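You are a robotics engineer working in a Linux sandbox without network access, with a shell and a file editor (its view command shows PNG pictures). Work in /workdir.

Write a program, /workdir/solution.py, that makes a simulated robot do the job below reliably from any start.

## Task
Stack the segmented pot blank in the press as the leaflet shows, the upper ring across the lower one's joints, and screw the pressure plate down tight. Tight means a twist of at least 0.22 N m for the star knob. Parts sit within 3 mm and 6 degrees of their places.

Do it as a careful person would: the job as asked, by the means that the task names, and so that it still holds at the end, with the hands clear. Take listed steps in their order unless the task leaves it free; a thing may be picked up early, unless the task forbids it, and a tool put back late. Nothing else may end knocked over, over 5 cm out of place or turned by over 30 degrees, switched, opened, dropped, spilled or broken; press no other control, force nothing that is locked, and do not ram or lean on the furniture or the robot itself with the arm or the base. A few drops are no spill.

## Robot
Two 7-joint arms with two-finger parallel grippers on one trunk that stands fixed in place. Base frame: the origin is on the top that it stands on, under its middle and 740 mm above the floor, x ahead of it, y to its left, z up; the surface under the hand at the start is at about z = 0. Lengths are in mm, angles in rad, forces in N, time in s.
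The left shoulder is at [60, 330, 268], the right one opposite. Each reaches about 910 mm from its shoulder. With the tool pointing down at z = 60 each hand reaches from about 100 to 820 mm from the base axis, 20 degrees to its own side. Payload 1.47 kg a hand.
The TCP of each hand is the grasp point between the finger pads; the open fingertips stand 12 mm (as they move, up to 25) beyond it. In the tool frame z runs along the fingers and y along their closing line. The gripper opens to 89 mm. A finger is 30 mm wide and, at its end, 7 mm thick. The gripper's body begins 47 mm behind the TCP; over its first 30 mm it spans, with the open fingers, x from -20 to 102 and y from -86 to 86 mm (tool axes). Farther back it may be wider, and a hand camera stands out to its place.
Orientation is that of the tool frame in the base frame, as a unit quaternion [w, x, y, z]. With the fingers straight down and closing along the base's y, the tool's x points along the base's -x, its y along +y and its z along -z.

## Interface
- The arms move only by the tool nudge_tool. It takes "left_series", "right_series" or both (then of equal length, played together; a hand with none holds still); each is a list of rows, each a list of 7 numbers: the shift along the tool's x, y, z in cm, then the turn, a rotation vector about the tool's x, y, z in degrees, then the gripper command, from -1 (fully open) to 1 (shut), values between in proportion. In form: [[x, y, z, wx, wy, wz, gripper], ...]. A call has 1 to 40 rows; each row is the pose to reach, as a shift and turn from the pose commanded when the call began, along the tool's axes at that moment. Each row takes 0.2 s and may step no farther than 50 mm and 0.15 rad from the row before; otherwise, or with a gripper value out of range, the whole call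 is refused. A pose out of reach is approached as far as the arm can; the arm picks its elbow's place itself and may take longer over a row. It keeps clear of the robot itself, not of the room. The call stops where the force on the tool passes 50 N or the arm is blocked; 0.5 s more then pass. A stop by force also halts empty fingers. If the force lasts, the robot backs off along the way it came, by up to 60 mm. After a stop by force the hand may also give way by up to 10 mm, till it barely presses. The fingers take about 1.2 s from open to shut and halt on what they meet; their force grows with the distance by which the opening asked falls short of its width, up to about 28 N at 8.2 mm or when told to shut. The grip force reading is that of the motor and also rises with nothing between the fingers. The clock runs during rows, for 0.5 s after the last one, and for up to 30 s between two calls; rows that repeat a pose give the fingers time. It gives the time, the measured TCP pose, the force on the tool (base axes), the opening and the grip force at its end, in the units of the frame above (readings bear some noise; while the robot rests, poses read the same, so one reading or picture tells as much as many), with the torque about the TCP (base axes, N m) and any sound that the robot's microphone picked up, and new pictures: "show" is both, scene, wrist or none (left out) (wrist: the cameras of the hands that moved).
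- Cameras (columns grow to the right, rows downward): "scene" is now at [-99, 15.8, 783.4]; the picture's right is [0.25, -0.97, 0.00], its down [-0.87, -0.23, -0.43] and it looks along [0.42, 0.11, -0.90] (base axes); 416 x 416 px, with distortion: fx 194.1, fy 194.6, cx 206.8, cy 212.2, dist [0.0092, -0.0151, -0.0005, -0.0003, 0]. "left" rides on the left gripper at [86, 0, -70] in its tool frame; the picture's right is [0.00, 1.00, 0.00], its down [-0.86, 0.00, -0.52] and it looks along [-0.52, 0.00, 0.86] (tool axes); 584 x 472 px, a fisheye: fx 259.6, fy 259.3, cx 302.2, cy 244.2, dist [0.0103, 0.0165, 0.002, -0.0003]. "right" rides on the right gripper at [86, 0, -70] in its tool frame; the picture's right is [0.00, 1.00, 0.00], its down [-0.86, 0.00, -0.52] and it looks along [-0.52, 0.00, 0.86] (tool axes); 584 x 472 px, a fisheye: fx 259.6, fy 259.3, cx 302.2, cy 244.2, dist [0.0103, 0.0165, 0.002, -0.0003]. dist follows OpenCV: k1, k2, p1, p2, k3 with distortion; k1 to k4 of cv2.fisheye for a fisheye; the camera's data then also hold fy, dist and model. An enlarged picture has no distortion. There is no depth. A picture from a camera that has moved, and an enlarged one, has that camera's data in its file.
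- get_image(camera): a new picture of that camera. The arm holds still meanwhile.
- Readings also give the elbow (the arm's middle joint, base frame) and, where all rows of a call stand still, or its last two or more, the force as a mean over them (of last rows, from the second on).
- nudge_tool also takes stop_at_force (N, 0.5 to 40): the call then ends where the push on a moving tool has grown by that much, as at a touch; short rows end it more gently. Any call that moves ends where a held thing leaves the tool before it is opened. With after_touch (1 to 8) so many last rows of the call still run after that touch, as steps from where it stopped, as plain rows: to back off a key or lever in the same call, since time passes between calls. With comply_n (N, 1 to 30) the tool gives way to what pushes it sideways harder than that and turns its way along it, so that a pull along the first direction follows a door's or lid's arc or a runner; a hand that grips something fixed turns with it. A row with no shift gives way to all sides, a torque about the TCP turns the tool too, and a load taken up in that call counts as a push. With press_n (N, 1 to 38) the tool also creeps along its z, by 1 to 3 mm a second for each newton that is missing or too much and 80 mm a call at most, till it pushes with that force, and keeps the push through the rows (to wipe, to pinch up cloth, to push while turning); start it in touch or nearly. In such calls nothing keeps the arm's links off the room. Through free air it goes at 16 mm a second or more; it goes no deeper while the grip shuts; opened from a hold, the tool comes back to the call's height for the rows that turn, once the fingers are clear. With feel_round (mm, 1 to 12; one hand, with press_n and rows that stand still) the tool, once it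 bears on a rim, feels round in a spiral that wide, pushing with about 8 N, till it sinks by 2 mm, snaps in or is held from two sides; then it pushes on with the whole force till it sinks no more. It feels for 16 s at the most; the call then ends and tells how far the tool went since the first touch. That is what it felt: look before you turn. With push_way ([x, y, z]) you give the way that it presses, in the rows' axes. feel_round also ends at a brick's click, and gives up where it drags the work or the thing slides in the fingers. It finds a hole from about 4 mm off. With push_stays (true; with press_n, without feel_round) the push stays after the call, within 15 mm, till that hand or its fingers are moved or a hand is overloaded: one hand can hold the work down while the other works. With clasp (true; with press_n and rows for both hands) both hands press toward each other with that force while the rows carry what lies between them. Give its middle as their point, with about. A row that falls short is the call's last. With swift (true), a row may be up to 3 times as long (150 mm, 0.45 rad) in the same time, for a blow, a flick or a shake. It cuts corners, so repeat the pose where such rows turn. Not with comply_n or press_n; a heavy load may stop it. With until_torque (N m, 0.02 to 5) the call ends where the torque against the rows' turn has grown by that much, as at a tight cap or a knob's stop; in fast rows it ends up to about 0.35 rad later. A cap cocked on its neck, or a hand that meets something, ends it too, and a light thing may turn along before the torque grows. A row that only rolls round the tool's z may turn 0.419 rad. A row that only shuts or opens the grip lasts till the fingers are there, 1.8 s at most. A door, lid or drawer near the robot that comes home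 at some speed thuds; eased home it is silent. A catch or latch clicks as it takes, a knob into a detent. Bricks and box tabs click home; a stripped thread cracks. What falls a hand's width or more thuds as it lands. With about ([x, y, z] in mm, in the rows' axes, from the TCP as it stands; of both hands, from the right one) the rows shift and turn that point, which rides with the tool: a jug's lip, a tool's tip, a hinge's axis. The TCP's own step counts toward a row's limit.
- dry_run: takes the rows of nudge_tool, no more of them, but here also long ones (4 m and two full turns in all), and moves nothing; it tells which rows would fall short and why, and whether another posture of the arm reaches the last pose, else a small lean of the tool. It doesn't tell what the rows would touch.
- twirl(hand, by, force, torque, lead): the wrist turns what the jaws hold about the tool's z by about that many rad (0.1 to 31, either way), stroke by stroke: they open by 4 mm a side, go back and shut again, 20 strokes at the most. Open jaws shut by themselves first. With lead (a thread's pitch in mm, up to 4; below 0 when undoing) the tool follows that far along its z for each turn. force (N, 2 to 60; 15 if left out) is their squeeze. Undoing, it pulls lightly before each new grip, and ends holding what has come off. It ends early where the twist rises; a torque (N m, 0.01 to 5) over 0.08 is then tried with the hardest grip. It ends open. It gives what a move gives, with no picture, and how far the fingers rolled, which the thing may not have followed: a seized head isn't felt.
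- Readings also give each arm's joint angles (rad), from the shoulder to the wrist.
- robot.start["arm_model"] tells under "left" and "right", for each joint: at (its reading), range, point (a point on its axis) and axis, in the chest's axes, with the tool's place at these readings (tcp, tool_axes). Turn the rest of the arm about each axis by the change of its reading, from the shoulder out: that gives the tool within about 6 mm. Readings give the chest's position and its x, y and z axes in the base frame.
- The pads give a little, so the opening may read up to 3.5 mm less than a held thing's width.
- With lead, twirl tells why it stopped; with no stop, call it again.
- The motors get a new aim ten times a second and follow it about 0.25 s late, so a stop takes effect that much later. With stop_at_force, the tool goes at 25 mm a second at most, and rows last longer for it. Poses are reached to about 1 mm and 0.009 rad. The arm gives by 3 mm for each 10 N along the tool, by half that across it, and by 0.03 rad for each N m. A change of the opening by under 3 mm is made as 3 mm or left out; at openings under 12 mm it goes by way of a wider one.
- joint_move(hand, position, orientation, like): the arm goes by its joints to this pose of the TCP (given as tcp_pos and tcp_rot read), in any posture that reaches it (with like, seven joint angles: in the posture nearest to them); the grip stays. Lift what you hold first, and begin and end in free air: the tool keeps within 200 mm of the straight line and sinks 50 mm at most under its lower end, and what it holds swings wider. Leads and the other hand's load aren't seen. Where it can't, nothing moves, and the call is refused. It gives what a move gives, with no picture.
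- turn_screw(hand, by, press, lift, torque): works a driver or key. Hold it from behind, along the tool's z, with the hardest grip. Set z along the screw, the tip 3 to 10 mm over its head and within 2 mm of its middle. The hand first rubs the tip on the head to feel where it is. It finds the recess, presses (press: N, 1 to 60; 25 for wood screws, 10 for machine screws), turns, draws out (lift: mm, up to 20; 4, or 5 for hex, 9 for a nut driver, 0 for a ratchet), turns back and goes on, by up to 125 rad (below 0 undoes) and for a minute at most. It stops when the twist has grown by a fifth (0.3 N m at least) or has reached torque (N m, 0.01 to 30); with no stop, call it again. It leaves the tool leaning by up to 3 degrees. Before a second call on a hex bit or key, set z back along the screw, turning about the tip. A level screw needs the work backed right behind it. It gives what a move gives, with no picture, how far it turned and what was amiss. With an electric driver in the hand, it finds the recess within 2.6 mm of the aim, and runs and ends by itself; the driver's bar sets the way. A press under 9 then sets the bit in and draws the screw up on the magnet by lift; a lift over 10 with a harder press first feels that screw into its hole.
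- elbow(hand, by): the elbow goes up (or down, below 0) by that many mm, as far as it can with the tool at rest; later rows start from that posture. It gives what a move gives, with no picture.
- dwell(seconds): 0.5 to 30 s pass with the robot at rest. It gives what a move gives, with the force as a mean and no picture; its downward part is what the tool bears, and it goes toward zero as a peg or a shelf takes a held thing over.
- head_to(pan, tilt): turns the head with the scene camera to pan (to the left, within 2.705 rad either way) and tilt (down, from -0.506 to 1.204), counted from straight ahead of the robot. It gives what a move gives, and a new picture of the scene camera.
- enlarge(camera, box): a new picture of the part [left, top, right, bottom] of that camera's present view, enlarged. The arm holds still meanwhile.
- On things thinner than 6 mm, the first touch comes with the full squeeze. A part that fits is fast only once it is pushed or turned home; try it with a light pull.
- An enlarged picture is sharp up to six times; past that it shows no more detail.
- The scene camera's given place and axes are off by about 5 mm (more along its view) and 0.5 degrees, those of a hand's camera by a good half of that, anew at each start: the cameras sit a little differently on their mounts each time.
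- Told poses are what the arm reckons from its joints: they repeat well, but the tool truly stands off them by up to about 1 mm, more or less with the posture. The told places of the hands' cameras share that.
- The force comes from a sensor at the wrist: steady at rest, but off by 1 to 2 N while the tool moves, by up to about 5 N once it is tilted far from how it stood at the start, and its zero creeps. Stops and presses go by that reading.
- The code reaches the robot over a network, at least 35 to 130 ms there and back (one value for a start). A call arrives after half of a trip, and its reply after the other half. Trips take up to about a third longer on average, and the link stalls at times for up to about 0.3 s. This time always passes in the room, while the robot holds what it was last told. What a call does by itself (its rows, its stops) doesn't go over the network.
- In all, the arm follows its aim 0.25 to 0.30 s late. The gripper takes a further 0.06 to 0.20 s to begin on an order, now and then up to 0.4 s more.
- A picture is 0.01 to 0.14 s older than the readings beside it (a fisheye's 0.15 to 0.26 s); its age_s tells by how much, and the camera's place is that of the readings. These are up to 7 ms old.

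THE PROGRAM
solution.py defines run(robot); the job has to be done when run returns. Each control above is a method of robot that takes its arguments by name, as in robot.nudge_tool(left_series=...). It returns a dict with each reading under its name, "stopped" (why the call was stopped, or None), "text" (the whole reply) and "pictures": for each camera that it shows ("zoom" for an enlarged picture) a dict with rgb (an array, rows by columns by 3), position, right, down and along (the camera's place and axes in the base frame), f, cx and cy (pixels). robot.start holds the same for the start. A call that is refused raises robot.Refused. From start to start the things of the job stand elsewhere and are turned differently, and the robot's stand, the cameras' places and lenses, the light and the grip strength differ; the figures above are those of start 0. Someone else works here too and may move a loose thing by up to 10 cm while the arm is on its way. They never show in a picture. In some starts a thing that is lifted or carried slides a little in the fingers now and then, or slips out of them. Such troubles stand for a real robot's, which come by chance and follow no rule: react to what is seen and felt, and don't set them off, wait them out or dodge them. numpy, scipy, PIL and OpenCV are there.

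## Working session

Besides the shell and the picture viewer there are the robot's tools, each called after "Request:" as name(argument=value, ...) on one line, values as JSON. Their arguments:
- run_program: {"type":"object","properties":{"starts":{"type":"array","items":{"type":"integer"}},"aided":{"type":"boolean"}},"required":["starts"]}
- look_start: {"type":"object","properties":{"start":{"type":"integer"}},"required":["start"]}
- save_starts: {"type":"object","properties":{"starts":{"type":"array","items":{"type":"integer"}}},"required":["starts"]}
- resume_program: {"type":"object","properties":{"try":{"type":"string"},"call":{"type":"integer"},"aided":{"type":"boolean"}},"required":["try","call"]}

Start 0 reads:
t: 0.0
left_tcp_pos: [427.8, 177.4, 304.1]
left_tcp_rot: [0.001, -0.001, 1.0, -0.001]
left_ft_force: [0.0, 0.0, 0.0]
left_wrist_torque: [0.0, 0.0, 0.0]
left_gripper_width: 88.8
left_finger_force: 0.0
left_joint angles: [0.688, -0.284, -0.257, 2.105, -0.073, 1.311, -2.681]
left_elbow: [42.1, 361.8, 564.1]
right_tcp_pos: [421.2, -192.3, 317.2]
right_tcp_rot: [0.001, -0.002, 1.0, 0.0]
right_ft_force: [0.0, 0.0, 0.0]
right_wrist_torque: [0.0, 0.0, 0.0]
right_gripper_width: 88.8
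right_finger_force: 0.1
right_joint angles: [1.428, -0.525, -0.834, 2.089, -0.386, 1.433, -2.424]
right_elbow: [82.0, -451.2, 539.1]
chest position: [0.1, -0.1, 267.8]
chest axes: [[1.0, 0.0004, 0.0], [-0.0004, 1.0, 0.0], [0.0, 0.0, 1.0]]
head pan, tilt: [0.255, 1.124]
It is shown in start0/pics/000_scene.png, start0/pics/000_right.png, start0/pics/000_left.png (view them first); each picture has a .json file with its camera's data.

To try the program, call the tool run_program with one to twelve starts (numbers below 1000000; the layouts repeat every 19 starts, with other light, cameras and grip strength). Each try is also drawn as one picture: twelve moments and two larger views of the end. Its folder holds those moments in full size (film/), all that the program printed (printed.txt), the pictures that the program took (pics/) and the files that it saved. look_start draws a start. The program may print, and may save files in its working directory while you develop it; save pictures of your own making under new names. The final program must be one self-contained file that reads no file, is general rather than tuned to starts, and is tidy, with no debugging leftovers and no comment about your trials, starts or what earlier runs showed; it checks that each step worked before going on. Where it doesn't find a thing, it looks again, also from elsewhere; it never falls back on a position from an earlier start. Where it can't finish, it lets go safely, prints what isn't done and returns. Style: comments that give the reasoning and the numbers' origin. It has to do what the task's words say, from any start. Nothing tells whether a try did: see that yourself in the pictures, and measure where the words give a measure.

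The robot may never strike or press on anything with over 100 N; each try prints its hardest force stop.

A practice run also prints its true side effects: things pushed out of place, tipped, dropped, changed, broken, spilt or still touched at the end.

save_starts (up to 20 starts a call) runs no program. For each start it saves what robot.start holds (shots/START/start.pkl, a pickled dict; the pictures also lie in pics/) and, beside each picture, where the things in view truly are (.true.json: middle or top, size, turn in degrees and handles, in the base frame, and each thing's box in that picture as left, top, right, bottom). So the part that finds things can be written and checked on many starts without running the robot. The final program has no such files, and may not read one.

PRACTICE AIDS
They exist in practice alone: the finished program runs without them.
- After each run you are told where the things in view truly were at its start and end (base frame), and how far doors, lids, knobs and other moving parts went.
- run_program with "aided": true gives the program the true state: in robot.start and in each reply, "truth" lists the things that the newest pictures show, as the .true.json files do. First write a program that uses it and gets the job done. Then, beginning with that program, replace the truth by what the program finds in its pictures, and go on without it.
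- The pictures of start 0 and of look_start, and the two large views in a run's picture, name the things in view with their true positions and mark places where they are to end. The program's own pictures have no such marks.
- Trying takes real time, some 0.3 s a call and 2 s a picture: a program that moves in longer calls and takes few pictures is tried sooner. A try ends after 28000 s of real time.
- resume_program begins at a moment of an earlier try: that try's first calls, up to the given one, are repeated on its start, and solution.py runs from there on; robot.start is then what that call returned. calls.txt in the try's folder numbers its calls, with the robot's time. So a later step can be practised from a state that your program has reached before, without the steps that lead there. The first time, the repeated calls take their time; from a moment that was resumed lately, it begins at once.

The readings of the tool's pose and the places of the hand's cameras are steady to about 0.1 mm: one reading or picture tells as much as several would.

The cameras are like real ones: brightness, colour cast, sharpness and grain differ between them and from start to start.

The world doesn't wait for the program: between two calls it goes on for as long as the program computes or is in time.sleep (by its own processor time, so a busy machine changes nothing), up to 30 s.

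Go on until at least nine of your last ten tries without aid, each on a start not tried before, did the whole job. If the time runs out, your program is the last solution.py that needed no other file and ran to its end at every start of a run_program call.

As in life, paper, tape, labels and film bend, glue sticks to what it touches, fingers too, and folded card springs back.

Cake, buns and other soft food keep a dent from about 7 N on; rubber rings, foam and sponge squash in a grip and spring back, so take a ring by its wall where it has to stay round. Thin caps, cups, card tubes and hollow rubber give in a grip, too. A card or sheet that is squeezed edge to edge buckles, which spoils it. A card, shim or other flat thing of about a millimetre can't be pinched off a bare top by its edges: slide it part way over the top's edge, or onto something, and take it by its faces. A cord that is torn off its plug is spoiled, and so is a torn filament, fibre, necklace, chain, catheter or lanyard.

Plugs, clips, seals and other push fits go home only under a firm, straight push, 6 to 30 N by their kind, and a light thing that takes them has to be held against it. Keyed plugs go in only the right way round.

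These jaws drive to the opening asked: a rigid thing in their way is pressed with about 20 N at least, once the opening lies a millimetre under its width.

```bash
cd /workdir; ls -laR . | head -50; cat start0/pics/*.json; nproc; free -g; python3 -c "import numpy, scipy, cv2, sys; print(numpy.__version__, scipy.__version__, cv2.__version__, sys.version)"
```

```text
.:
total 16
drwxr-xr-x  4 agent agent 4096 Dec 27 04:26 .
drwxr-xr-x 22 root  root  4096 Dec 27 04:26 ..
drwxr-xr-x  2 agent agent 4096 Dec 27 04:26 pics
drwxr-xr-x  3 agent agent 4096 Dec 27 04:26 start0

./pics:
total 8
drwxr-xr-x 2 agent agent 4096 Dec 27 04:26 .
drwxr-xr-x 4 agent agent 4096 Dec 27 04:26 ..

./start0:
total 12
drwxr-xr-x 3 agent agent 4096 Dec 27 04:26 .
drwxr-xr-x 4 agent agent 4096 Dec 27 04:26 ..
drwxr-xr-x 2 agent agent 4096 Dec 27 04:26 pics

./start0/pics:
total 964
drwxr-xr-x 2 agent agent   4096 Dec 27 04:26 .
drwxr-xr-x 3 agent agent   4096 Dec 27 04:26 ..
-rw-r--r-- 1 agent agent    269 Jan  1  1970 000_left.json
-rw-r--r-- 1 agent agent 384917 Jan  1  1970 000_left.png
-rw-r--r-- 1 agent agent    268 Jan  1  1970 000_right.json
-rw-r--r-- 1 agent agent 326357 Jan  1  1970 000_right.png
-rw-r--r-- 1 agent agent    273 Jan  1  1970 000_scene.json
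-rw-r--r-- 1 agent agent 250767 Jan  1  1970 000_scene.png
{"position": [341.4, 176.7, 373.4], "right": [-0.0026, 1.0, -0.0019], "down": [0.8557, 0.0033, 0.5176], "along": [0.5176, -0.0003, -0.8557], "f": 259.6, "cx": 302.2, "cy": 244.2, "fy": 259.3, "dist": [0.0103, 0.0165, 0.002, -0.0003], "model": "fisheye", "age_s": 0.179}{"position": [334.1, -192.2, 386.8], "right": [-0.003, 1.0, -0.0011], "down": [0.8553, 0.0032, 0.5181], "along": [0.5181, 0.0005, -0.8553], "f": 259.6, "cx": 302.2, "cy": 244.2, "fy": 259.3, "dist": [0.0103, 0.0165, 0.002, -0.0003], "model": "fisheye", "age_s": 0.197}{"position": [-99.0, 15.8, 783.4], "right": [0.2522, -0.9677, 0.0], "down": [-0.8727, -0.2275, -0.4321], "along": [0.4181, 0.109, -0.9018], "f": 194.1, "cx": 206.8, "cy": 212.2, "fy": 194.6, "dist": [0.0092, -0.0151, -0.0005, -0.0003, 0], "model": "radial", "age_s": 0.048}2
               total        used        free      shared  buff/cache   available
Mem:               3           0           3           0           0           3
Swap:              0           0           0
2.3.5 1.16.1 4.12.0 3.13.15 (main, Aug  5 2026, 12:25:43) [GCC 15.3.0]
```

View /workdir/start0/pics/000_scene.png

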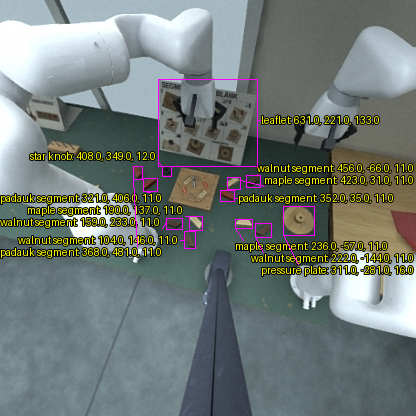

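View /workdir/start0/pics/000_right.png

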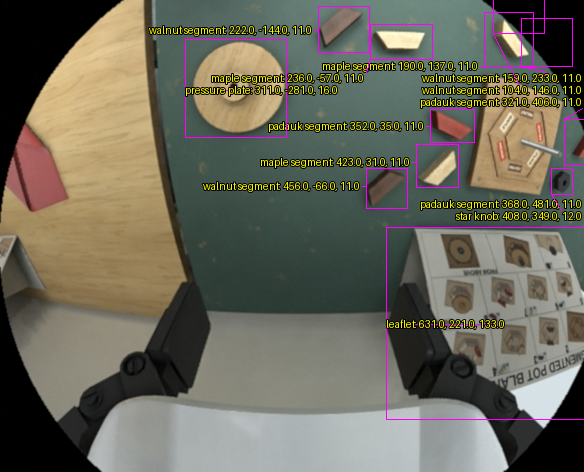

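View /workdir/start0/pics/000_left.png

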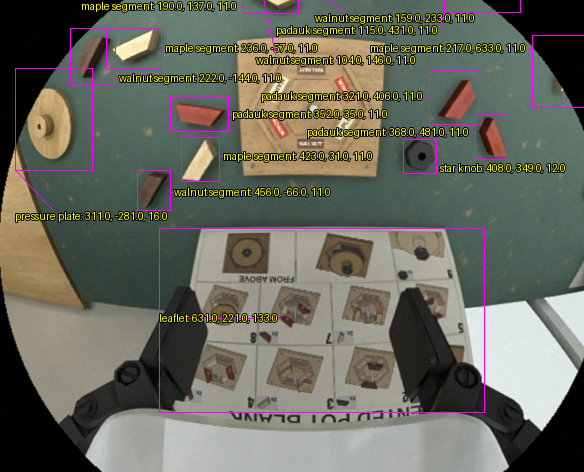

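Request:
save_starts(starts=[0,1,2,3,4,5,6,7,8,9,10,11,12,13,14,15,16,17,18])

```text
shots/0: start.pkl, pics/000_scene.true.json, pics/000_right.true.json, pics/000_left.true.json
shots/1: start.pkl, pics/000_scene.true.json, pics/000_right.true.json, pics/000_left.true.json
shots/2: start.pkl, pics/000_scene.true.json, pics/000_right.true.json, pics/000_left.true.json
shots/3: start.pkl, pics/000_scene.true.json, pics/000_right.true.json, pics/000_left.true.json
shots/4: start.pkl, pics/000_scene.true.json, pics/000_right.true.json, pics/000_left.true.json
shots/5: start.pkl, pics/000_scene.true.json, pics/000_right.true.json, pics/000_left.true.json
shots/6: start.pkl, pics/000_scene.true.json, pics/000_right.true.json, pics/000_left.true.json
shots/7: start.pkl, pics/000_scene.true.json, pics/000_right.true.json, pics/000_left.true.json
shots/8: start.pkl, pics/000_scene.true.json, pics/000_right.true.json, pics/000_left.true.json
shots/9: start.pkl, pics/000_scene.true.json, pics/000_right.true.json, pics/000_left.true.json
shots/10: start.pkl, pics/000_scene.true.json, pics/000_right.true.json, pics/000_left.true.json
shots/11: start.pkl, pics/000_scene.true.json, pics/000_right.true.json, pics/000_left.true.json
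shots/12: start.pkl, pics/000_scene.true.json, pics/000_right.true.json, pics/000_left.true.json
shots/13: start.pkl, pics/000_scene.true.json, pics/000_right.true.json, pics/000_left.true.json
shots/14: start.pkl, pics/000_scene.true.json, pics/000_right.true.json, pics/000_left.true.json
shots/15: start.pkl, pics/000_scene.true.json, pics/000_right.true.json, pics/000_left.true.json
shots/16: start.pkl, pics/000_scene.true.json, pics/000_right.true.json, pics/000_left.true.json
shots/17: start.pkl, pics/000_scene.true.json, pics/000_right.true.json, pics/000_left.true.json
shots/18: start.pkl, pics/000_scene.true.json, pics/000_right.true.json, pics/000_left.true.json
```

```bash
cd /workdir; ls -la shots/0 shots/0/pics; cat shots/0/pics/000_scene.true.json; echo; python3 -c "
import pickle
d=pickle.load(open('shots/0/start.pkl','rb'))
for k,v in d.items():
    if k=='pictures':
        for c,p in v.items(): print(c,{a:(b if a!='rgb' else b.shape) for a,b in p.items()})
    else: print(k,':',v)
"
```

```text
shots/0:
total 2140
drwxr-xr-x  3 agent agent    4096 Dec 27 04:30 .
drwxr-xr-x 21 agent agent    4096 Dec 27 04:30 ..
drwxr-xr-x  2 agent agent    4096 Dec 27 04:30 pics
-rw-r--r--  1 agent agent 2178125 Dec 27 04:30 start.pkl

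shots/0/pics:
total 960
drwxr-xr-x 2 agent agent   4096 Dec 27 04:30 .
drwxr-xr-x 3 agent agent   4096 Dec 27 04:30 ..
-rw-r--r-- 1 agent agent    269 Jan  1  1970 000_left.json
-rw-r--r-- 1 agent agent 378364 Jan  1  1970 000_left.png
-rw-r--r-- 1 agent agent   2539 Jan  1  1970 000_left.true.json
-rw-r--r-- 1 agent agent    268 Jan  1  1970 000_right.json
-rw-r--r-- 1 agent agent 320510 Jan  1  1970 000_right.png
-rw-r--r-- 1 agent agent   2484 Jan  1  1970 000_right.true.json
-rw-r--r-- 1 agent agent    273 Jan  1  1970 000_scene.json
-rw-r--r-- 1 agent agent 243801 Jan  1  1970 000_scene.png
-rw-r--r-- 1 agent agent   2494 Jan  1  1970 000_scene.true.json
{"time_s": 0.0, "things": [{"name": "walnut segment", "centre": [159.0, 233.0, 11.0], "size": [71.0, 24.0, 22.0], "yaw": 84.0, "tilt": 0, "foot_top_z": [0.0, 22.0], "box": [166, 218, 182, 229]}, {"name": "walnut segment", "centre": [456.0, -66.0, 11.0], "size": [71.0, 24.0, 22.0], "yaw": 136.0, "tilt": 0, "foot_top_z": [0.0, 22.0], "box": [246, 175, 260, 187]}, {"name": "maple segment", "centre": [190.0, 137.0, 11.0], "size": [71.0, 24.0, 22.0], "yaw": -125.0, "tilt": 0, "foot_top_z": [0.0, 22.0], "box": [189, 216, 202, 230]}, {"name": "maple segment", "centre": [236.0, -57.0, 11.0], "size": [71.0, 24.0, 22.0], "yaw": -82.0, "tilt": 0, "foot_top_z": [0.0, 22.0], "box": [235, 219, 252, 228]}, {"name": "padauk segment", "centre": [352.0, 35.0, 11.0], "size": [71.0, 24.0, 22.0], "yaw": -105.0, "tilt": 0, "foot_top_z": [0.0, 22.0], "box": [220, 190, 234, 201]}, {"name": "padauk segment", "centre": [115.0, 431.0, 11.0], "size": [71.0, 24.0, 22.0], "yaw": 113.0, "tilt": 0, "foot_top_z": [0.0, 22.0]}, {"name": "walnut segment", "centre": [222.0, -144.0, 11.0], "size": [71.0, 24.0, 22.0], "yaw": 136.0, "tilt": 0, "foot_top_z":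 [0.0, 22.0], "box": [255, 223, 271, 237]}, {"name": "walnut segment", "centre": [104.0, 146.0, 11.0], "size": [71.0, 24.0, 22.0], "yaw": 39.0, "tilt": 0, "foot_top_z": [0.0, 22.0], "box": [184, 231, 195, 248]}, {"name": "maple segment", "centre": [217.0, 633.0, 11.0], "size": [71.0, 24.0, 22.0], "yaw": -6.0, "tilt": 0, "foot_top_z": [0.0, 22.0]}, {"name": "maple segment", "centre": [423.0, 31.0, 11.0], "size": [71.0, 24.0, 22.0], "yaw": -40.0, "tilt": 0, "foot_top_z": [0.0, 22.0], "box": [227, 177, 240, 189]}, {"name": "padauk segment", "centre": [321.0, 406.0, 11.0], "size": [71.0, 24.0, 22.0], "yaw": -30.0, "tilt": 0, "foot_top_z": [0.0, 22.0], "box": [143, 178, 157, 191]}, {"name": "padauk segment", "centre": [368.0, 481.0, 11.0], "size": [71.0, 24.0, 22.0], "yaw": -141.0, "tilt": 0, "foot_top_z": [0.0, 22.0], "box": [133, 166, 142, 179]}, {"name": "pressure plate", "centre": [311.0, -281.0, 16.0], "size": [129.0, 129.0, 32.0], "yaw": -23.0, "tilt": 0, "foot_top_z": [0.0, 32.0], "box": [283, 206, 314, 235]}, {"name": "star knob", "centre": [408.0, 349.0, 12.0], "size": [44.0, 44.0, 24.0], "yaw": 141.0, "tilt": 0, "foot_top_z": [0.0, 24.0], "box": [162, 166, 171, 176]}, {"name": "leaflet", "centre": [631.0, 221.0, 133.0], "size": [420.0, 193.0, 265.0], "yaw": -90.0, "tilt": 0, "foot_top_z": [0.0, 265.0], "box": [158, 79, 257, 166]}]}
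stopped : None
text : t: 0.0
left_tcp_pos: [427.8, 177.4, 304.1]
left_tcp_rot: [0.001, -0.001, 1.0, -0.001]
left_ft_force: [0.0, 0.0, 0.0]
left_wrist_torque: [0.0, 0.0, 0.0]
left_gripper_width: 88.8
left_finger_force: 0.0
left_joint angles: [0.688, -0.284, -0.257, 2.105, -0.073, 1.311, -2.681]
left_elbow: [42.1, 361.8, 564.1]
right_tcp_pos: [421.2, -192.3, 317.2]
right_tcp_rot: [0.001, -0.002, 1.0, 0.0]
right_ft_force: [0.0, 0.0, 0.0]
right_wrist_torque: [0.0, 0.0, 0.0]
right_gripper_width: 88.8
right_finger_force: 0.1
right_joint angles: [1.428, -0.525, -0.834, 2.089, -0.386, 1.433, -2.424]
right_elbow: [82.0, -451.2, 539.1]
chest position: [0.1, -0.1, 267.8]
chest axes: [[1.0, 0.0004, 0.0], [-0.0004, 1.0, 0.0], [0.0, 0.0, 1.0]]
head pan, tilt: [0.255, 1.124]
t : 0.0
left_tcp_pos : [427.8, 177.4, 304.1]
left_tcp_rot : [0.001, -0.001, 1.0, -0.001]
left_ft_force : [0.0, 0.0, 0.0]
left_wrist_torque : [0.0, 0.0, 0.0]
left_gripper_width : 88.8
left_finger_force : 0.0
left_joint angles : [0.688, -0.284, -0.257, 2.105, -0.073, 1.311, -2.681]
left_elbow : [42.1, 361.8, 564.1]
right_tcp_pos : [421.2, -192.3, 317.2]
right_tcp_rot : [0.001, -0.002, 1.0, 0.0]
right_ft_force : [0.0, 0.0, 0.0]
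right_wrist_torque : [0.0, 0.0, 0.0]
right_gripper_width : 88.8
right_finger_force : 0.1
right_joint angles : [1.428, -0.525, -0.834, 2.089, -0.386, 1.433, -2.424]
right_elbow : [82.0, -451.2, 539.1]
chest position : [0.1, -0.1, 267.8]
chest axes : [[1.0, 0.0004, 0.0], [-0.0004, 1.0, 0.0], [0.0, 0.0, 1.0]]
head pan, tilt : [0.255, 1.124]
scene {'position': array([-99. ,  15.8, 783.4]), 'right': array([ 0.2522, -0.9677,  0.    ]), 'down': array([-0.8727, -0.2275, -0.4321]), 'along': array([ 0.4181,  0.109 , -0.9018]), 'f': 194.1, 'cx': 206.8, 'cy': 212.2, 'fy': 194.6, 'dist': array([ 0.0092, -0.0151, -0.0005, -0.0003,  0.    ]), 'model': 'radial', 'age_s': 0.048, 'rgb': (416, 416, 3)}
right {'position': array([ 334.1, -192.2,  386.8]), 'right': array([-0.003 ,  1.    , -0.0011]), 'down': array([0.8553, 0.0032, 0.5181]), 'along': array([ 5.181e-01,  5.000e-04, -8.553e-01]), 'f': 259.6, 'cx': 302.2, 'cy': 244.2, 'fy': 259.3, 'dist': array([ 0.0103,  0.0165,  0.002 , -0.0003]), 'model': 'fisheye', 'age_s': 0.197, 'rgb': (472, 584, 3)}
left {'position': array([341.4, 176.7, 373.4]), 'right': array([-0.0026,  1.    , -0.0019]), 'down': array([0.8557, 0.0033, 0.5176]), 'along': array([ 5.176e-01, -3.000e-04, -8.557e-01]), 'f': 259.6, 'cx': 302.2, 'cy': 244.2, 'fy': 259.3, 'dist': array([ 0.0103,  0.0165,  0.002 , -0.0003]), 'model': 'fisheye', 'age_s': 0.179, 'rgb': (472, 584, 3)}
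arm_model : {'left': {'at': [0.68679, -0.28466, -0.25604, 2.10574, -0.0733, 1.31109, -2.6803], 'range': [[-3.05433, 3.05433], [-2.02458, 2.05949], [-3.05433, 3.05433], [-0.05236, 3.15905], [-3.05433, 3.05433], [-1.65806, 3.10669], [-3.05433, 3.05433]], 'point': [[60.0, 330.0, 0.0], [60.0, 330.0, 0.0], [-3.6, 382.2, 281.2], [42.5, 361.5, 295.5], [359.5, 211.1, 282.7], [359.5, 211.1, 282.7], [427.8, 177.3, 185.8]], 'axis': [[0.0, 0.0, -1.0], [0.6341, 0.7733, 0.0], [0.2171, -0.1781, -0.9598], [0.4254, 0.9022, -0.0711], [-0.8666, 0.4287, 0.2555], [0.4434, 0.8963, -0.0004], [-0.0011, 0.0009, 1.0]], 'slides': [False, False, False, False, False, False, False], 'tcp': [427.9, 177.1, 36.0], 'tool_axes': [[-1.0, -0.0019, -0.0011], [-0.0019, 1.0, -0.0009], [0.0011, -0.0009, -1.0]]}, 'right': {'at': [1.42681, -0.52465, -0.83392, 2.08829, -0.38502, 1.43344, -2.42391], 'range': [[-3.05433, 3.05433], [-2.02458, 2.05949], [-3.05433, 3.05433], [-0.05236, 3.15905], [-3.05433, 3.05433], [-1.65806, 3.10669], [-3.05433, 3.05433]], 'point': [[60.0, -330.0, 0.0], [60.0, -330.0, 0.0], [38.9, -475.3, 253.6], [81.8, -450.6, 271.3], [363.4, -242.3, 296.0], [363.4, -242.3, 296.0], [420.7, -192.2, 199.1]], 'axis': [[0.0, 0.0, 1.0], [-0.9897, 0.1435, 0.0], [-0.0719, -0.4958, 0.8655], [-0.573, 0.7307, 0.371], [0.745, 0.6531, -0.1356], [-0.6593, 0.7519, -0.0012], [0.0017, 0.0, -1.0]], 'slides': [False, False, False, False, False, False, False], 'tcp': [421.0, -192.2, 49.3], 'tool_axes': [[-1.0, -0.0022, -0.0017], [-0.0022, 1.0, 0.0], [0.0017, 0.0, -1.0]]}}
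```

```bash
cd /workdir; mkdir -p dev; cat > dev/mont.py <<'E'
import cv2, numpy as np, sys
def mont(ims, cols):
    h=max(i.shape[0] for i in ims); w=max(i.shape[1] for i in ims)
    rows=(len(ims)+cols-1)//cols
    M=np.zeros((rows*h,cols*w,3),np.uint8)
    for k,i in enumerate(ims):
        M[k//cols*h:k//cols*h+i.shape[0],k%cols*w:k%cols*w+i.shape[1]]=i
    return M
if __name__=='__main__':
    out=sys.argv[1]; cols=int(sys.argv[2]); sc=float(sys.argv[3])
    cv2.imwrite(out,mont([cv2.resize(cv2.imread(f),None,fx=sc,fy=sc,interpolation=cv2.INTER_CUBIC if sc>1 else cv2.INTER_AREA) for f in sys.argv[4:]],cols))
E
python3 dev/mont.py dev/m.png 4 1 $(for i in 0 1 2 3 4 5 6 7 8 9 10 11; do echo shots/$i/pics/000_scene.png; done)
```

```text
(no output)
```

View /workdir/dev/m.png

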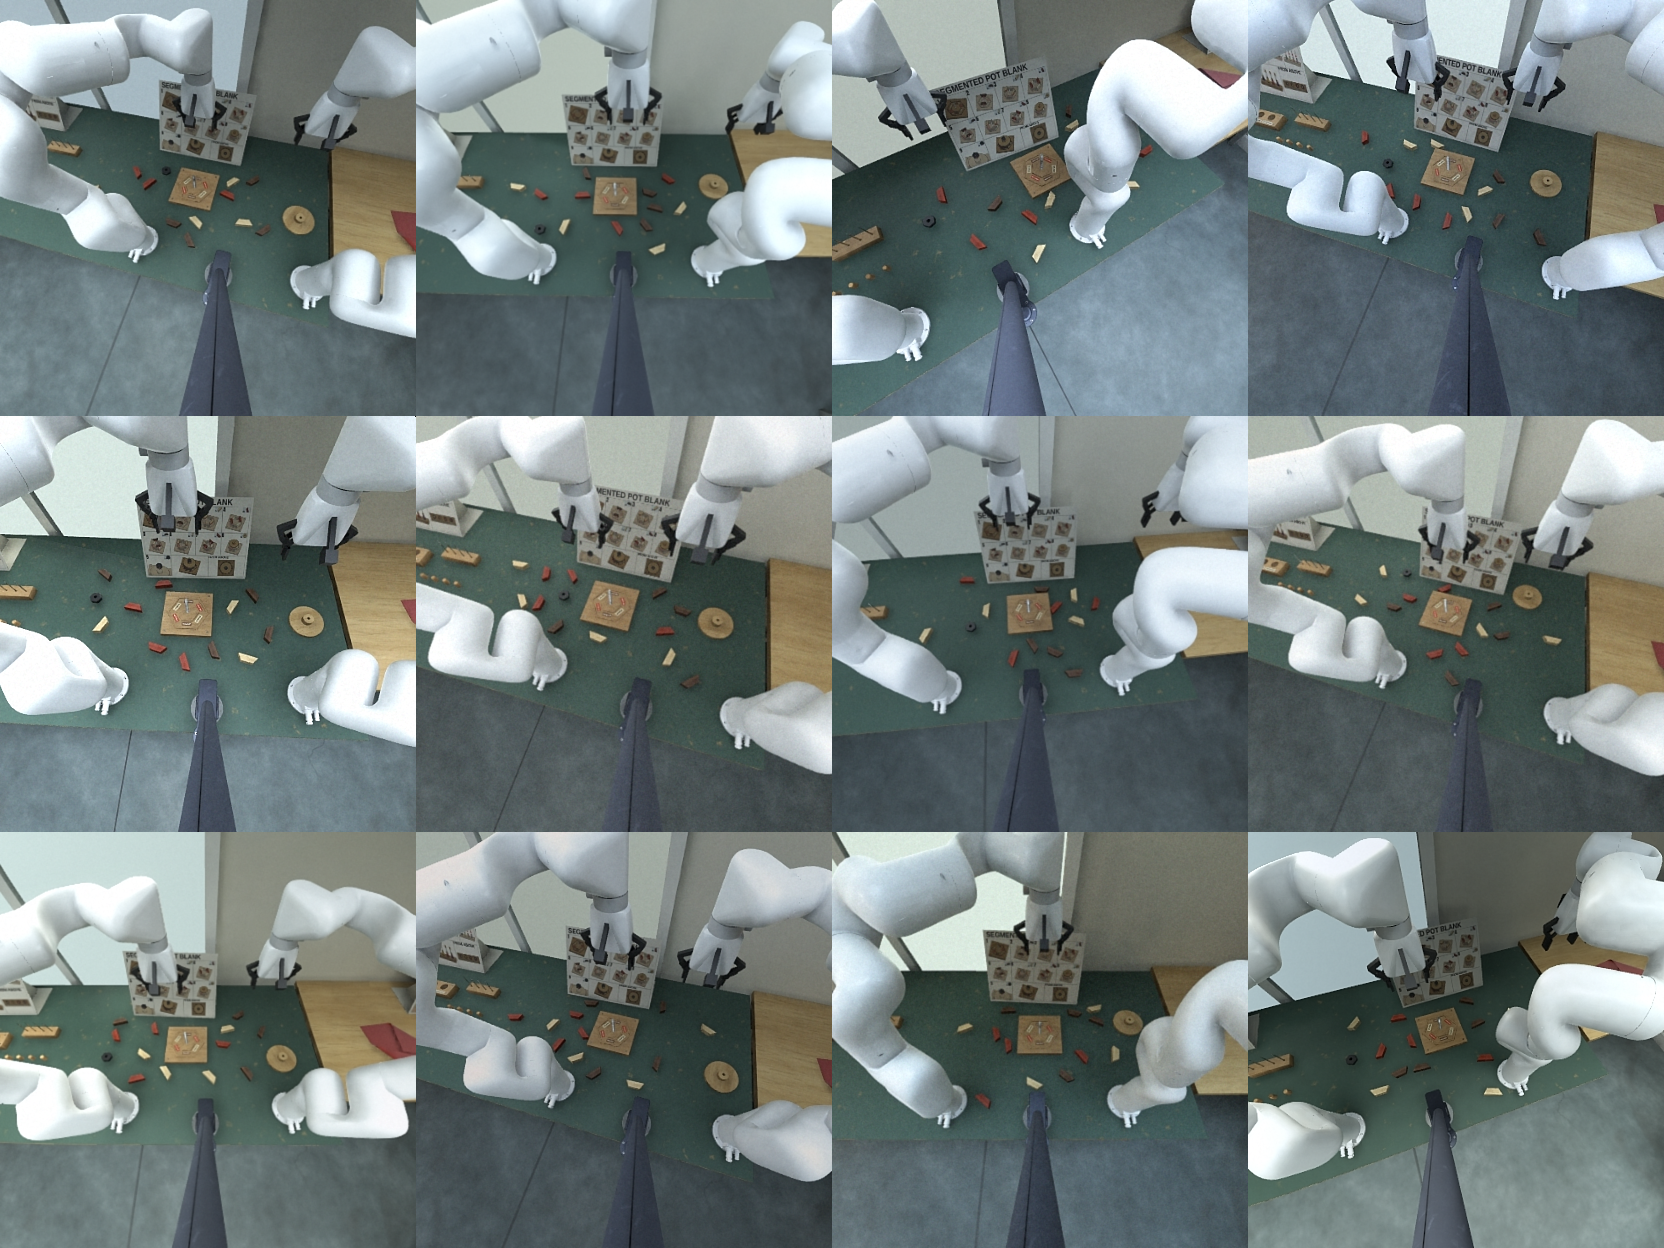

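```bash
cd /workdir; cat > dev/lay.py <<'E'
import json,pickle,numpy as np
for s in range(19):
    T={}
    for c in ['scene','left','right']:
        for t in json.load(open(f'shots/{s}/pics/000_{c}.true.json'))['things']:
            T[(t['name'],tuple(t['centre']))]=t
    d=pickle.load(open(f'shots/{s}/start.pkl','rb'))
    print(s,len(T),d['left_tcp_pos'],d['right_tcp_pos'],d['head pan, tilt'],d['chest position'])
    print('   ',' '.join(f"{k[0][:3]}({k[1][0]:.0f},{k[1][1]:.0f},{t['yaw']:.0f})" for k,t in sorted(T.items())))
    o=[(k,t['size']) for k,t in T.items() if 'segment' not in k[0]]
    if s<3: print(o)
E
python3 dev/lay.py
cat > solution.py <<'E'
import numpy as np
from scipy.spatial.transform import Rotation as Rot
def run(robot):
    s=robot.start
    print(s.get('truth'))
    r=robot.enlarge(camera='left',box=[160,220,480,420])
    r=robot.enlarge(camera='left',box=[220,20,400,190])
    r=robot.enlarge(camera='left',box=[395,130,445,180])
    r=robot.enlarge(camera='right',box=[180,35,290,140])
    # move left arm out of the way
    rows=[[0,4*(k+1),0,0,0,0,-1] for k in range(8)]
    r=robot.nudge_tool(left_series=rows,show='both')
    print(r['text'])
    r=robot.enlarge(camera='scene',box=[155,75,260,170])
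    print(r['text'])
    print({k:v for k,v in r['pictures']['zoom'].items() if k!='rgb'}, r['pictures']['zoom']['rgb'].shape)
    r=robot.enlarge(camera='scene',box=[160,155,230,215])
E
```

```text
0 15 [427.8, 177.4, 304.1] [421.2, -192.3, 317.2] [0.255, 1.124] [0.1, -0.1, 267.8]
    lea(631,221,-90) map(190,137,-125) map(217,633,-6) map(236,-57,-82) map(423,31,-40) pad(115,431,113) pad(321,406,-30) pad(352,35,-105) pad(368,481,-141) pre(311,-281,-23) sta(408,349,141) wal(104,146,39) wal(159,233,84) wal(222,-144,136) wal(456,-66,136)
[(('pressure plate', (311.0, -281.0, 16.0)), [129.0, 129.0, 32.0]), (('star knob', (408.0, 349.0, 12.0)), [44.0, 44.0, 24.0]), (('leaflet', (631.0, 221.0, 133.0)), [420.0, 193.0, 265.0])]
1 15 [391.4, -5.9, 384.8] [447.8, -398.6, 302.0] [0.017, 1.126] [0.1, -0.2, 268.0]
    lea(620,52,-90) map(103,-137,112) map(197,251,-16) map(285,-249,141) map(386,495,80) pad(196,26,-147) pad(349,382,55) pad(350,189,-86) pad(442,-202,48) pre(410,-415,76) sta(183,350,-66) wal(208,-90,37) wal(291,-137,-106) wal(364,-112,70) wal(467,184,23)
[(('pressure plate', (410.0, -415.0, 16.0)), [129.0, 129.0, 32.0]), (('star knob', (183.0, 350.0, 12.0)), [44.0, 44.0, 24.0]), (('leaflet', (620.0, 52.0, 133.0)), [420.0, 193.0, 265.0])]
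2 16 [463.0, -2.4, 300.6] [68.8, -730.8, 369.9] [-0.524, 1.152] [0.1, 0.2, 267.9]
    lea(578,-265,-95) map(64,-127,-56) map(115,-567,-121) map(213,-268,130) map(477,-547,99) pad(194,-171,-160) pad(202,39,18) pad(205,-731,95) pad(442,80,-8) pre(340,-725,90) sta(361,155,108) ste(410,340,90) wal(195,-439,143) wal(304,-84,117) wal(360,-604,-68) wal(563,-582,-36)
[(('pressure plate', (340.0, -725.0, 16.0)), [129.0, 129.0, 32.0]), (('star knob', (361.0, 155.0, 12.0)), [44.0, 44.0, 24.0]), (('leaflet', (578.0, -265.0, 133.0)), [420.0, 193.0, 265.0]), (('steel spike', (410.0, 340.0, 52.0)), [5.0, 5.0, 92.0])]
3 15 [376.3, 270.7, 353.5] [462.0, -26.6, 323.8] [0.293, 1.201] [-0.1, -0.1, 268.0]
    lea(621,212,-92) map(181,55,-144) map(301,16,-48) map(425,404,78) map(464,286,75) pad(127,120,-177) pad(169,267,-168) pad(181,393,35) pad(405,618,-155) pre(418,-227,-70) sta(303,455,-53) wal(146,537,-54) wal(169,-235,35) wal(191,-69,-19) wal(383,-24,45)
4 15 [380.3, 93.0, 386.3] [325.0, -218.5, 369.8] [0.045, 1.117] [0.1, 0.1, 267.9]
    lea(625,74,-88) map(121,417,158) map(174,-135,75) map(280,408,153) map(388,-82,-28) pad(151,87,21) pad(200,191,74) pad(367,302,-100) pad(484,201,-80) pre(340,-369,-72) sta(400,460,-157) wal(200,-13,22) wal(276,-217,-16) wal(449,-169,-146) wal(522,453,-128)
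5 15 [382.4, 260.8, 301.8] [317.9, -38.2, 387.0] [0.264, 1.122] [-0.0, 0.1, 268.1]
    lea(624,190,-90) map(193,-75,164) map(200,198,81) map(273,533,-142) map(437,630,92) pad(280,465,177) pad(293,-38,-71) pad(426,498,-167) pad(444,386,-139) pre(382,-220,94) sta(341,384,81) wal(129,-160,132) wal(200,358,149) wal(395,-88,82) wal(458,19,-42)
6 15 [462.7, 17.1, 362.0] [438.1, -442.0, 361.3] [-0.091, 1.115] [-0.0, 0.0, 267.9]
    lea(628,-34,-91) map(281,430,-21) map(289,-214,-119) map(376,178,-6) map(422,-222,-6) pad(149,69,-21) pad(365,-313,155) pad(366,-130,-45) pad(557,271,-95) pre(271,-455,-121) sta(301,242,12) wal(65,-162,90) wal(155,-96,59) wal(195,-14,-154) wal(466,-77,83)
7 15 [354.4, 167.8, 346.7] [378.2, -101.4, 373.1] [0.283, 1.1] [0.0, -0.0, 268.0]
    lea(617,173,-90) map(300,586,66) map(302,20,45) map(340,-272,92) map(487,562,35) pad(149,173,122) pad(196,81,56) pad(373,378,84) pad(471,232,133) pre(539,-146,71) sta(512,444,-29) wal(72,85,56) wal(305,-70,119) wal(308,428,87) wal(441,-5,-53)
8 15 [367.9, 133.4, 342.3] [410.9, -212.8, 323.9] [0.0, 1.063] [0.1, 0.1, 268.0]
    lea(613,161,-92) map(190,-19,-136) map(208,172,-145) map(292,284,54) map(436,-103,-76) pad(180,295,-75) pad(347,-79,81) pad(393,435,25) pad(433,253,18) pre(279,-344,-151) sta(279,446,-25) wal(206,-181,-149) wal(420,-270,-25) wal(478,433,-73) wal(519,-169,126)
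9 15 [351.7, 171.2, 396.9] [382.9, -82.1, 362.6] [0.274, 1.077] [-0.1, -0.1, 267.9]
    lea(614,277,-88) map(137,40,92) map(185,304,126) map(313,474,-20) map(468,-214,62) pad(224,406,-15) pad(303,661,106) pad(305,321,49) pad(392,390,89) pre(266,-287,176) sta(129,575,-93) wal(140,207,140) wal(252,-25,-5) wal(477,344,102) wal(548,2,-175)
10 15 [462.6, -17.2, 352.0] [210.4, -701.7, 357.8] [0.002, 1.105] [0.1, 0.2, 267.9]
    lea(628,15,-93) map(126,16,62) map(252,-328,169) map(381,325,-65) map(486,-271,104) pad(65,201,-129) pad(245,-188,-144) pad(294,124,-171) pad(351,180,-165) pre(415,-415,-157) sta(143,398,105) wal(158,-111,48) wal(421,-273,-118) wal(461,-170,72) wal(480,137,-86)
11 15 [318.5, -32.2, 374.0] [347.5, -538.4, 350.7] [-0.328, 1.121] [0.1, -0.0, 268.1]
    lea(629,-184,-89) map(18,-221,-109) map(162,192,88) map(319,-450,22) map(504,250,135) pad(159,-248,-105) pad(330,159,150) pad(336,28,5) pad(474,55,-96) pre(299,-617,-97) sta(329,282,-169) wal(206,15,-94) wal(210,103,99) wal(330,-280,-81) wal(466,-280,-121)
12 15 [319.4, 27.2, 398.7] [390.5, -421.9, 292.7] [-0.068, 1.131] [0.1, 0.0, 268.1]
    lea(621,-79,-92) map(135,2,-122) map(214,126,-88) map(276,-340,-70) map(311,142,59) pad(79,114,33) pad(293,417,-172) pad(300,-239,-7) pad(421,157,130) pre(456,-439,-109) sta(372,270,74) wal(163,263,10) wal(190,-266,55) wal(268,-147,119) wal(434,-184,-54)
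13 15 [455.5, 82.1, 387.0] [375.8, -269.7, 341.8] [-0.026, 1.201] [0.2, -0.2, 267.9]
    lea(555,2,-90) map(17,-105,-115) map(177,398,67) map(346,301,-178) map(375,217,-104) pad(116,189,-122) pad(139,10,8) pad(352,-199,33) pad(437,297,83) pre(270,-444,-36) sta(431,515,-123) wal(76,-196,-149) wal(144,-113,-71) wal(220,170,-151) wal(347,-115,67)
14 15 [379.9, 96.0, 303.7] [365.7, -283.7, 366.8] [-0.007, 1.068] [0.1, -0.0, 267.8]
    lea(543,81,-89) map(118,38,128) map(242,245,-90) map(383,-249,4) map(441,477,-166) pad(134,-225,64) pad(170,243,-142) pad(254,335,-164) pad(337,195,-71) pre(449,-390,119) sta(32,239,13) wal(193,-333,-9) wal(238,-124,-60) wal(288,-231,53) wal(363,400,-105)
15 15 [387.8, 54.9, 327.1] [382.4, -260.4, 295.8] [0.119, 1.098] [-0.0, 0.1, 267.9]
    lea(592,156,-91) map(126,170,-142) map(159,-274,13) map(204,257,113) map(323,-88,-46) pad(191,539,109) pad(352,234,55) pad(426,292,73) pad(560,-184,-78) pre(407,-397,162) sta(313,420,-165) wal(175,-9,132) wal(247,-81,-106) wal(412,389,-94) wal(427,-89,-150)
16 15 [367.2, 281.8, 374.9] [384.0, -77.7, 368.3] [0.284, 1.068] [-0.3, -0.1, 268.0]
    lea(628,87,-90) map(143,-130,-169) map(183,435,-135) map(385,-6,160) map(438,470,122) pad(163,76,100) pad(291,360,-126) pad(359,617,153) pad(476,128,-55) pre(397,-267,178) sta(267,627,-179) wal(179,-33,156) wal(188,233,-133) wal(381,544,19) wal(495,-122,80)
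17 15 [385.7, 67.3, 357.4] [423.6, -367.2, 322.3] [0.082, 1.093] [0.1, -0.1, 268.0]
    lea(627,99,-92) map(131,-14,64) map(197,-142,-131) map(294,556,142) map(431,-194,15) pad(146,81,38) pad(258,272,-107) pad(394,467,-25) pad(474,18,-115) pre(216,-336,146) sta(324,269,5) wal(352,-26,13) wal(374,-110,53) wal(386,349,-24) wal(558,-301,-1)
18 15 [420.2, 194.0, 290.5] [368.1, -133.4, 335.6] [0.267, 1.098] [0.0, -0.1, 268.0]
    lea(602,239,-91) map(108,-130,91) map(190,514,125) map(356,530,-120) map(570,-31,70) pad(176,252,-104) pad(256,618,-51) pad(336,4,-132) pad(486,562,12) pre(392,-274,152) sta(342,424,102) wal(89,119,-51) wal(312,-98,-163) wal(426,363,49) wal(473,-46,147)
```

Request:
run_program(starts=[0], aided=true)

```text
start 0: the program ran to its end; ended at 3 s after 7 calls; force stops 0; side effects: none; picture: runs/002_start0/film.png
truly, at the start (base frame, mm): walnut segment middle [159.0, 233.0, 11.0], turned 84.0 degrees; walnut segment middle [456.0, -66.0, 11.0], turned 136.0 degrees; maple segment middle [190.0, 137.0, 11.0], turned -125.0 degrees; maple segment middle [236.0, -57.0, 11.0], turned -82.0 degrees; padauk segment middle [352.0, 35.0, 11.0], turned -105.0 degrees; padauk segment middle [115.0, 431.0, 11.0], turned 113.0 degrees; walnut segment middle [222.0, -144.0, 11.0], turned 136.0 degrees; walnut segment middle [104.0, 146.0, 11.0], turned 39.0 degrees; maple segment middle [217.0, 633.0, 11.0], turned -6.0 degrees; maple segment middle [423.0, 31.0, 11.0], turned -40.0 degrees; padauk segment middle [321.0, 406.0, 11.0], turned -30.0 degrees; padauk segment middle [368.0, 481.0, 11.0], turned -141.0 degrees; pressure plate middle [311.0, -281.0, 16.0], turned -23.0 degrees; star knob middle [408.0, 349.0, 12.0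], turned 141.0 degrees; leaflet middle [631.0, 221.0, 133.0], turned -90.0 degrees
truly, at the end (base frame, mm): walnut segment middle [159.0, 233.0, 11.0], turned 84.0 degrees; walnut segment middle [456.0, -66.0, 11.0], turned 136.0 degrees; maple segment middle [190.0, 137.0, 11.0], turned -125.0 degrees; maple segment middle [236.0, -57.0, 11.0], turned -82.0 degrees; padauk segment middle [352.0, 35.0, 11.0], turned -105.0 degrees; padauk segment middle [115.0, 431.0, 11.0], turned 113.0 degrees; walnut segment middle [222.0, -144.0, 11.0], turned 136.0 degrees; walnut segment middle [104.0, 146.0, 11.0], turned 39.0 degrees; maple segment middle [217.0, 633.0, 11.0], turned -6.0 degrees; maple segment middle [423.0, 31.0, 11.0], turned -40.0 degrees; padauk segment middle [321.0, 406.0, 11.0], turned -30.0 degrees; padauk segment middle [368.0, 481.0, 11.0], turned -141.0 degrees; pressure plate middle [311.0, -281.0, 16.0], turned -23.0 degrees; star knob middle [408.0, 349.0, 12.0], turned 141.0 degrees; leaflet middle [631.0, 221.0, 133.0], turned -90.0 degrees; steel spike middle [410.0, 840.0, 52.0], turned 90.0 degrees
22.0]}, {'name': 'padauk segment', 'centre': [115.0, 431.0, 11.0], 'size': [71.0, 24.0, 22.0], 'yaw': 113.0, 'tilt': 0, 'foot_top_z': [0.0, 22.0]}, {'name': 'walnut segment', 'centre': [222.0, -144.0, 11.0], 'size': [71.0, 24.0, 22.0], 'yaw': 136.0, 'tilt': 0, 'foot_top_z': [0.0, 22.0]}, {'name': 'walnut segment', 'centre': [104.0, 146.0, 11.0], 'size': [71.0, 24.0, 22.0], 'yaw': 39.0, 'tilt': 0, 'foot_top_z': [0.0, 22.0]}, {'name': 'maple segment', 'centre': [217.0, 633.0, 11.0], 'size': [71.0, 24.0, 22.0], 'yaw': -6.0, 'tilt': 0, 'foot_top_z': [0.0, 22.0]}, {'name': 'maple segment', 'centre': [423.0, 31.0, 11.0], 'size': [71.0, 24.0, 22.0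], 'yaw': -40.0, 'tilt': 0, 'foot_top_z': [0.0, 22.0]}, {'name': 'padauk segment', 'centre': [321.0, 406.0, 11.0], 'size': [71.0, 24.0, 22.0], 'yaw': -30.0, 'tilt': 0, 'foot_top_z': [0.0, 22.0]}, {'name': 'padauk segment', 'centre': [368.0, 481.0, 11.0], 'size': [71.0, 24.0, 22.0], 'yaw': -141.0, 'tilt': 0, 'foot_top_z': [0.0, 22.0]}, {'name': 'pressure plate', 'centre': [311.0, -281.0, 16.0], 'size': [129.0, 129.0, 32.0], 'yaw': -23.0, 'tilt': 0, 'foot_top_z': [0.0, 32.0]}, {'name': 'star knob', 'centre': [408.0, 349.0, 12.0], 'size': [44.0, 44.0, 24.0], 'yaw': 141.0, 'tilt': 0, 'foot_top_z': [0.0, 24.0]}, {'name': 'leaflet', 'centre': [631.0, 221.0, 133.0], 'size': [420.0, 193.0, 265.0], 'yaw': -90.0, 'tilt': 0, 'foot_top_z': [0.0, 265.0]}]
t: 2.5
left_tcp_pos: [427.1, 497.5, 303.2]
left_tcp_rot: [0.0, -0.001, 1.0, -0.002]
left_ft_force: [0.3, -0.2, 0.0]
left_wrist_torque: [0.03, 0.03, 0.01]
left_gripper_width: 88.8
left_finger_force: 0.1
left_joint angles: [0.955, -0.682, -1.044, 2.053, -0.574, 1.491, -3.06]
left_elbow: [2.0, 490.1, 512.1]
right_tcp_pos: [421.2, -192.2, 317.2]
right_tcp_rot: [0.001, -0.002, 1.0, 0.0]
right_ft_force: [0.0, 0.1, 0.0]
right_wrist_torque: [-0.01, 0.0, 0.0]
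right_gripper_width: 88.8
right_finger_force: 0.1
right_joint angles: [1.428, -0.524, -0.834, 2.089, -0.384, 1.433, -2.424]
right_elbow: [82.0, -451.2, 539.1]
left joints allow a turn about the tool's z of: [0.524, -6.283]
chest position: [0.1, -0.1, 267.8]
chest axes: [[1.0, 0.0, 0.0], [0.0, 1.0, 0.0], [0.0, 0.0, 1.0]]
head pan, tilt: [0.255, 1.124]
3.97 times; it has an f, cx and cy of its own
{'position': array([-99. ,  15.9, 783.4]), 'right': array([ 0.2519, -0.9678,  0.    ]), 'down': array([-0.8727, -0.2272, -0.4321]), 'along': array([ 0.4182,  0.1088, -0.9018]), 'f': 770.2, 'cx': 205.0, 'cy': 562.4, 'age_s': 0.042} (416, 416, 3)
```

```bash
cd /workdir; ls -R runs/002_start0 | head -50; cat runs/002_start0/calls.txt; cd runs/002_start0/pics; cat *zoom*.json
```

```text
runs/002_start0:
calls.txt
film
film.png
pics
printed.txt
solution.py

runs/002_start0/film:
00_0s.png
01_0s.png
02_0s.png
03_2s.png
04_2s.png
05_2s.png
06_2s.png
07_2s.png
08_2s.png
09_3s.png
10_3s.png
11_3s.png

runs/002_start0/pics:
000_left.json
000_left.png
000_right.json
000_right.png
000_scene.json
000_scene.png
001_zoom.json
001_zoom.png
002_zoom.json
002_zoom.png
003_zoom.json
003_zoom.png
004_zoom.json
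004_zoom.png
005_left.json
005_left.png
005_scene.json
005_scene.png
006_zoom.json
006_zoom.png
007_zoom.json
007_zoom.png
1 0.1 s enlarge
2 0.1 s enlarge
3 0.2 s enlarge
4 0.2 s enlarge
5 2.5 s nudge_tool
6 2.5 s enlarge
7 2.6 s enlarge
{"position": [341.5, 176.6, 373.5], "right": [-0.0022, 1.0, -0.0023], "down": [0.8557, 0.0031, 0.5176], "along": [0.5176, -0.0008, -0.8557], "f": 343.1, "cx": 248.8, "cy": 144.9, "age_s": 0.162}{"position": [341.5, 176.5, 373.5], "right": [-0.0021, 1.0, -0.0023], "down": [0.8557, 0.003, 0.5176], "along": [0.5176, -0.0009, -0.8557], "f": 584.4, "cx": 264.9, "cy": 707.7, "age_s": 0.189}{"position": [341.5, 176.5, 373.5], "right": [-0.002, 1.0, -0.0022], "down": [0.8557, 0.0029, 0.5176], "along": [0.5176, -0.0008, -0.8557], "f": 2128.7, "cx": -810.3, "cy": 1130.8, "age_s": 0.183}{"position": [334.0, -192.4, 386.7], "right": [-0.0025, 1.0, -0.0011], "down": [0.8554, 0.0027, 0.518], "along": [0.518, 0.0003, -0.8554], "f": 837.3, "cx": 586.7, "cy": 938.9, "age_s": 0.171}{"position": [-99.0, 15.9, 783.4], "right": [0.2519, -0.9678, 0.0], "down": [-0.8727, -0.2272, -0.4321], "along": [0.4182, 0.1088, -0.9018], "f": 770.2, "cx": 205.0, "cy": 562.4, "age_s": 0.042}{"position": [-99.0, 15.9, 783.4], "right": [0.2519, -0.9678, 0.0], "down": [-0.8727, -0.2272, -0.4321], "along": [0.4182, 0.1088, -0.9018], "f": 1154.8, "cx": 278.1, "cy": 369.0, "age_s": 0.035}
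```

View /workdir/runs/002_start0/film.png

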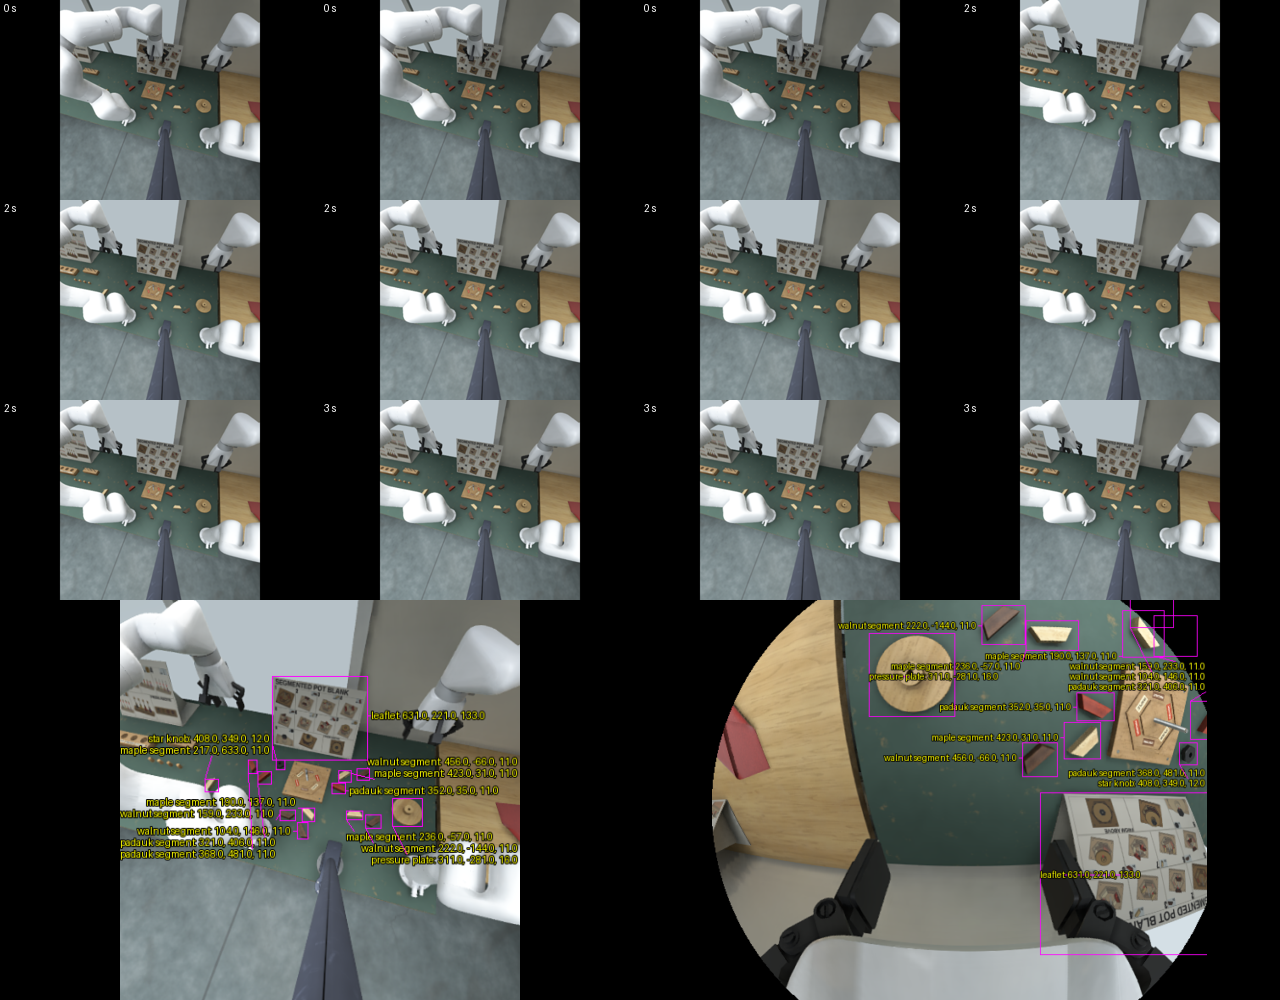

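```bash
cd /workdir; P=runs/002_start0/pics; python3 dev/mont.py dev/m.png 3 1.3 $P/001_zoom.png $P/002_zoom.png $P/003_zoom.png $P/004_zoom.png $P/006_zoom.png $P/007_zoom.png; python3 -c "
import cv2,glob
for f in sorted(glob.glob('$P/*zoom.png')): print(cv2.imread(f).shape)"
```

```text
(584, 584, 3)
(584, 584, 3)
(584, 584, 3)
(584, 584, 3)
(416, 416, 3)
(416, 416, 3)
```

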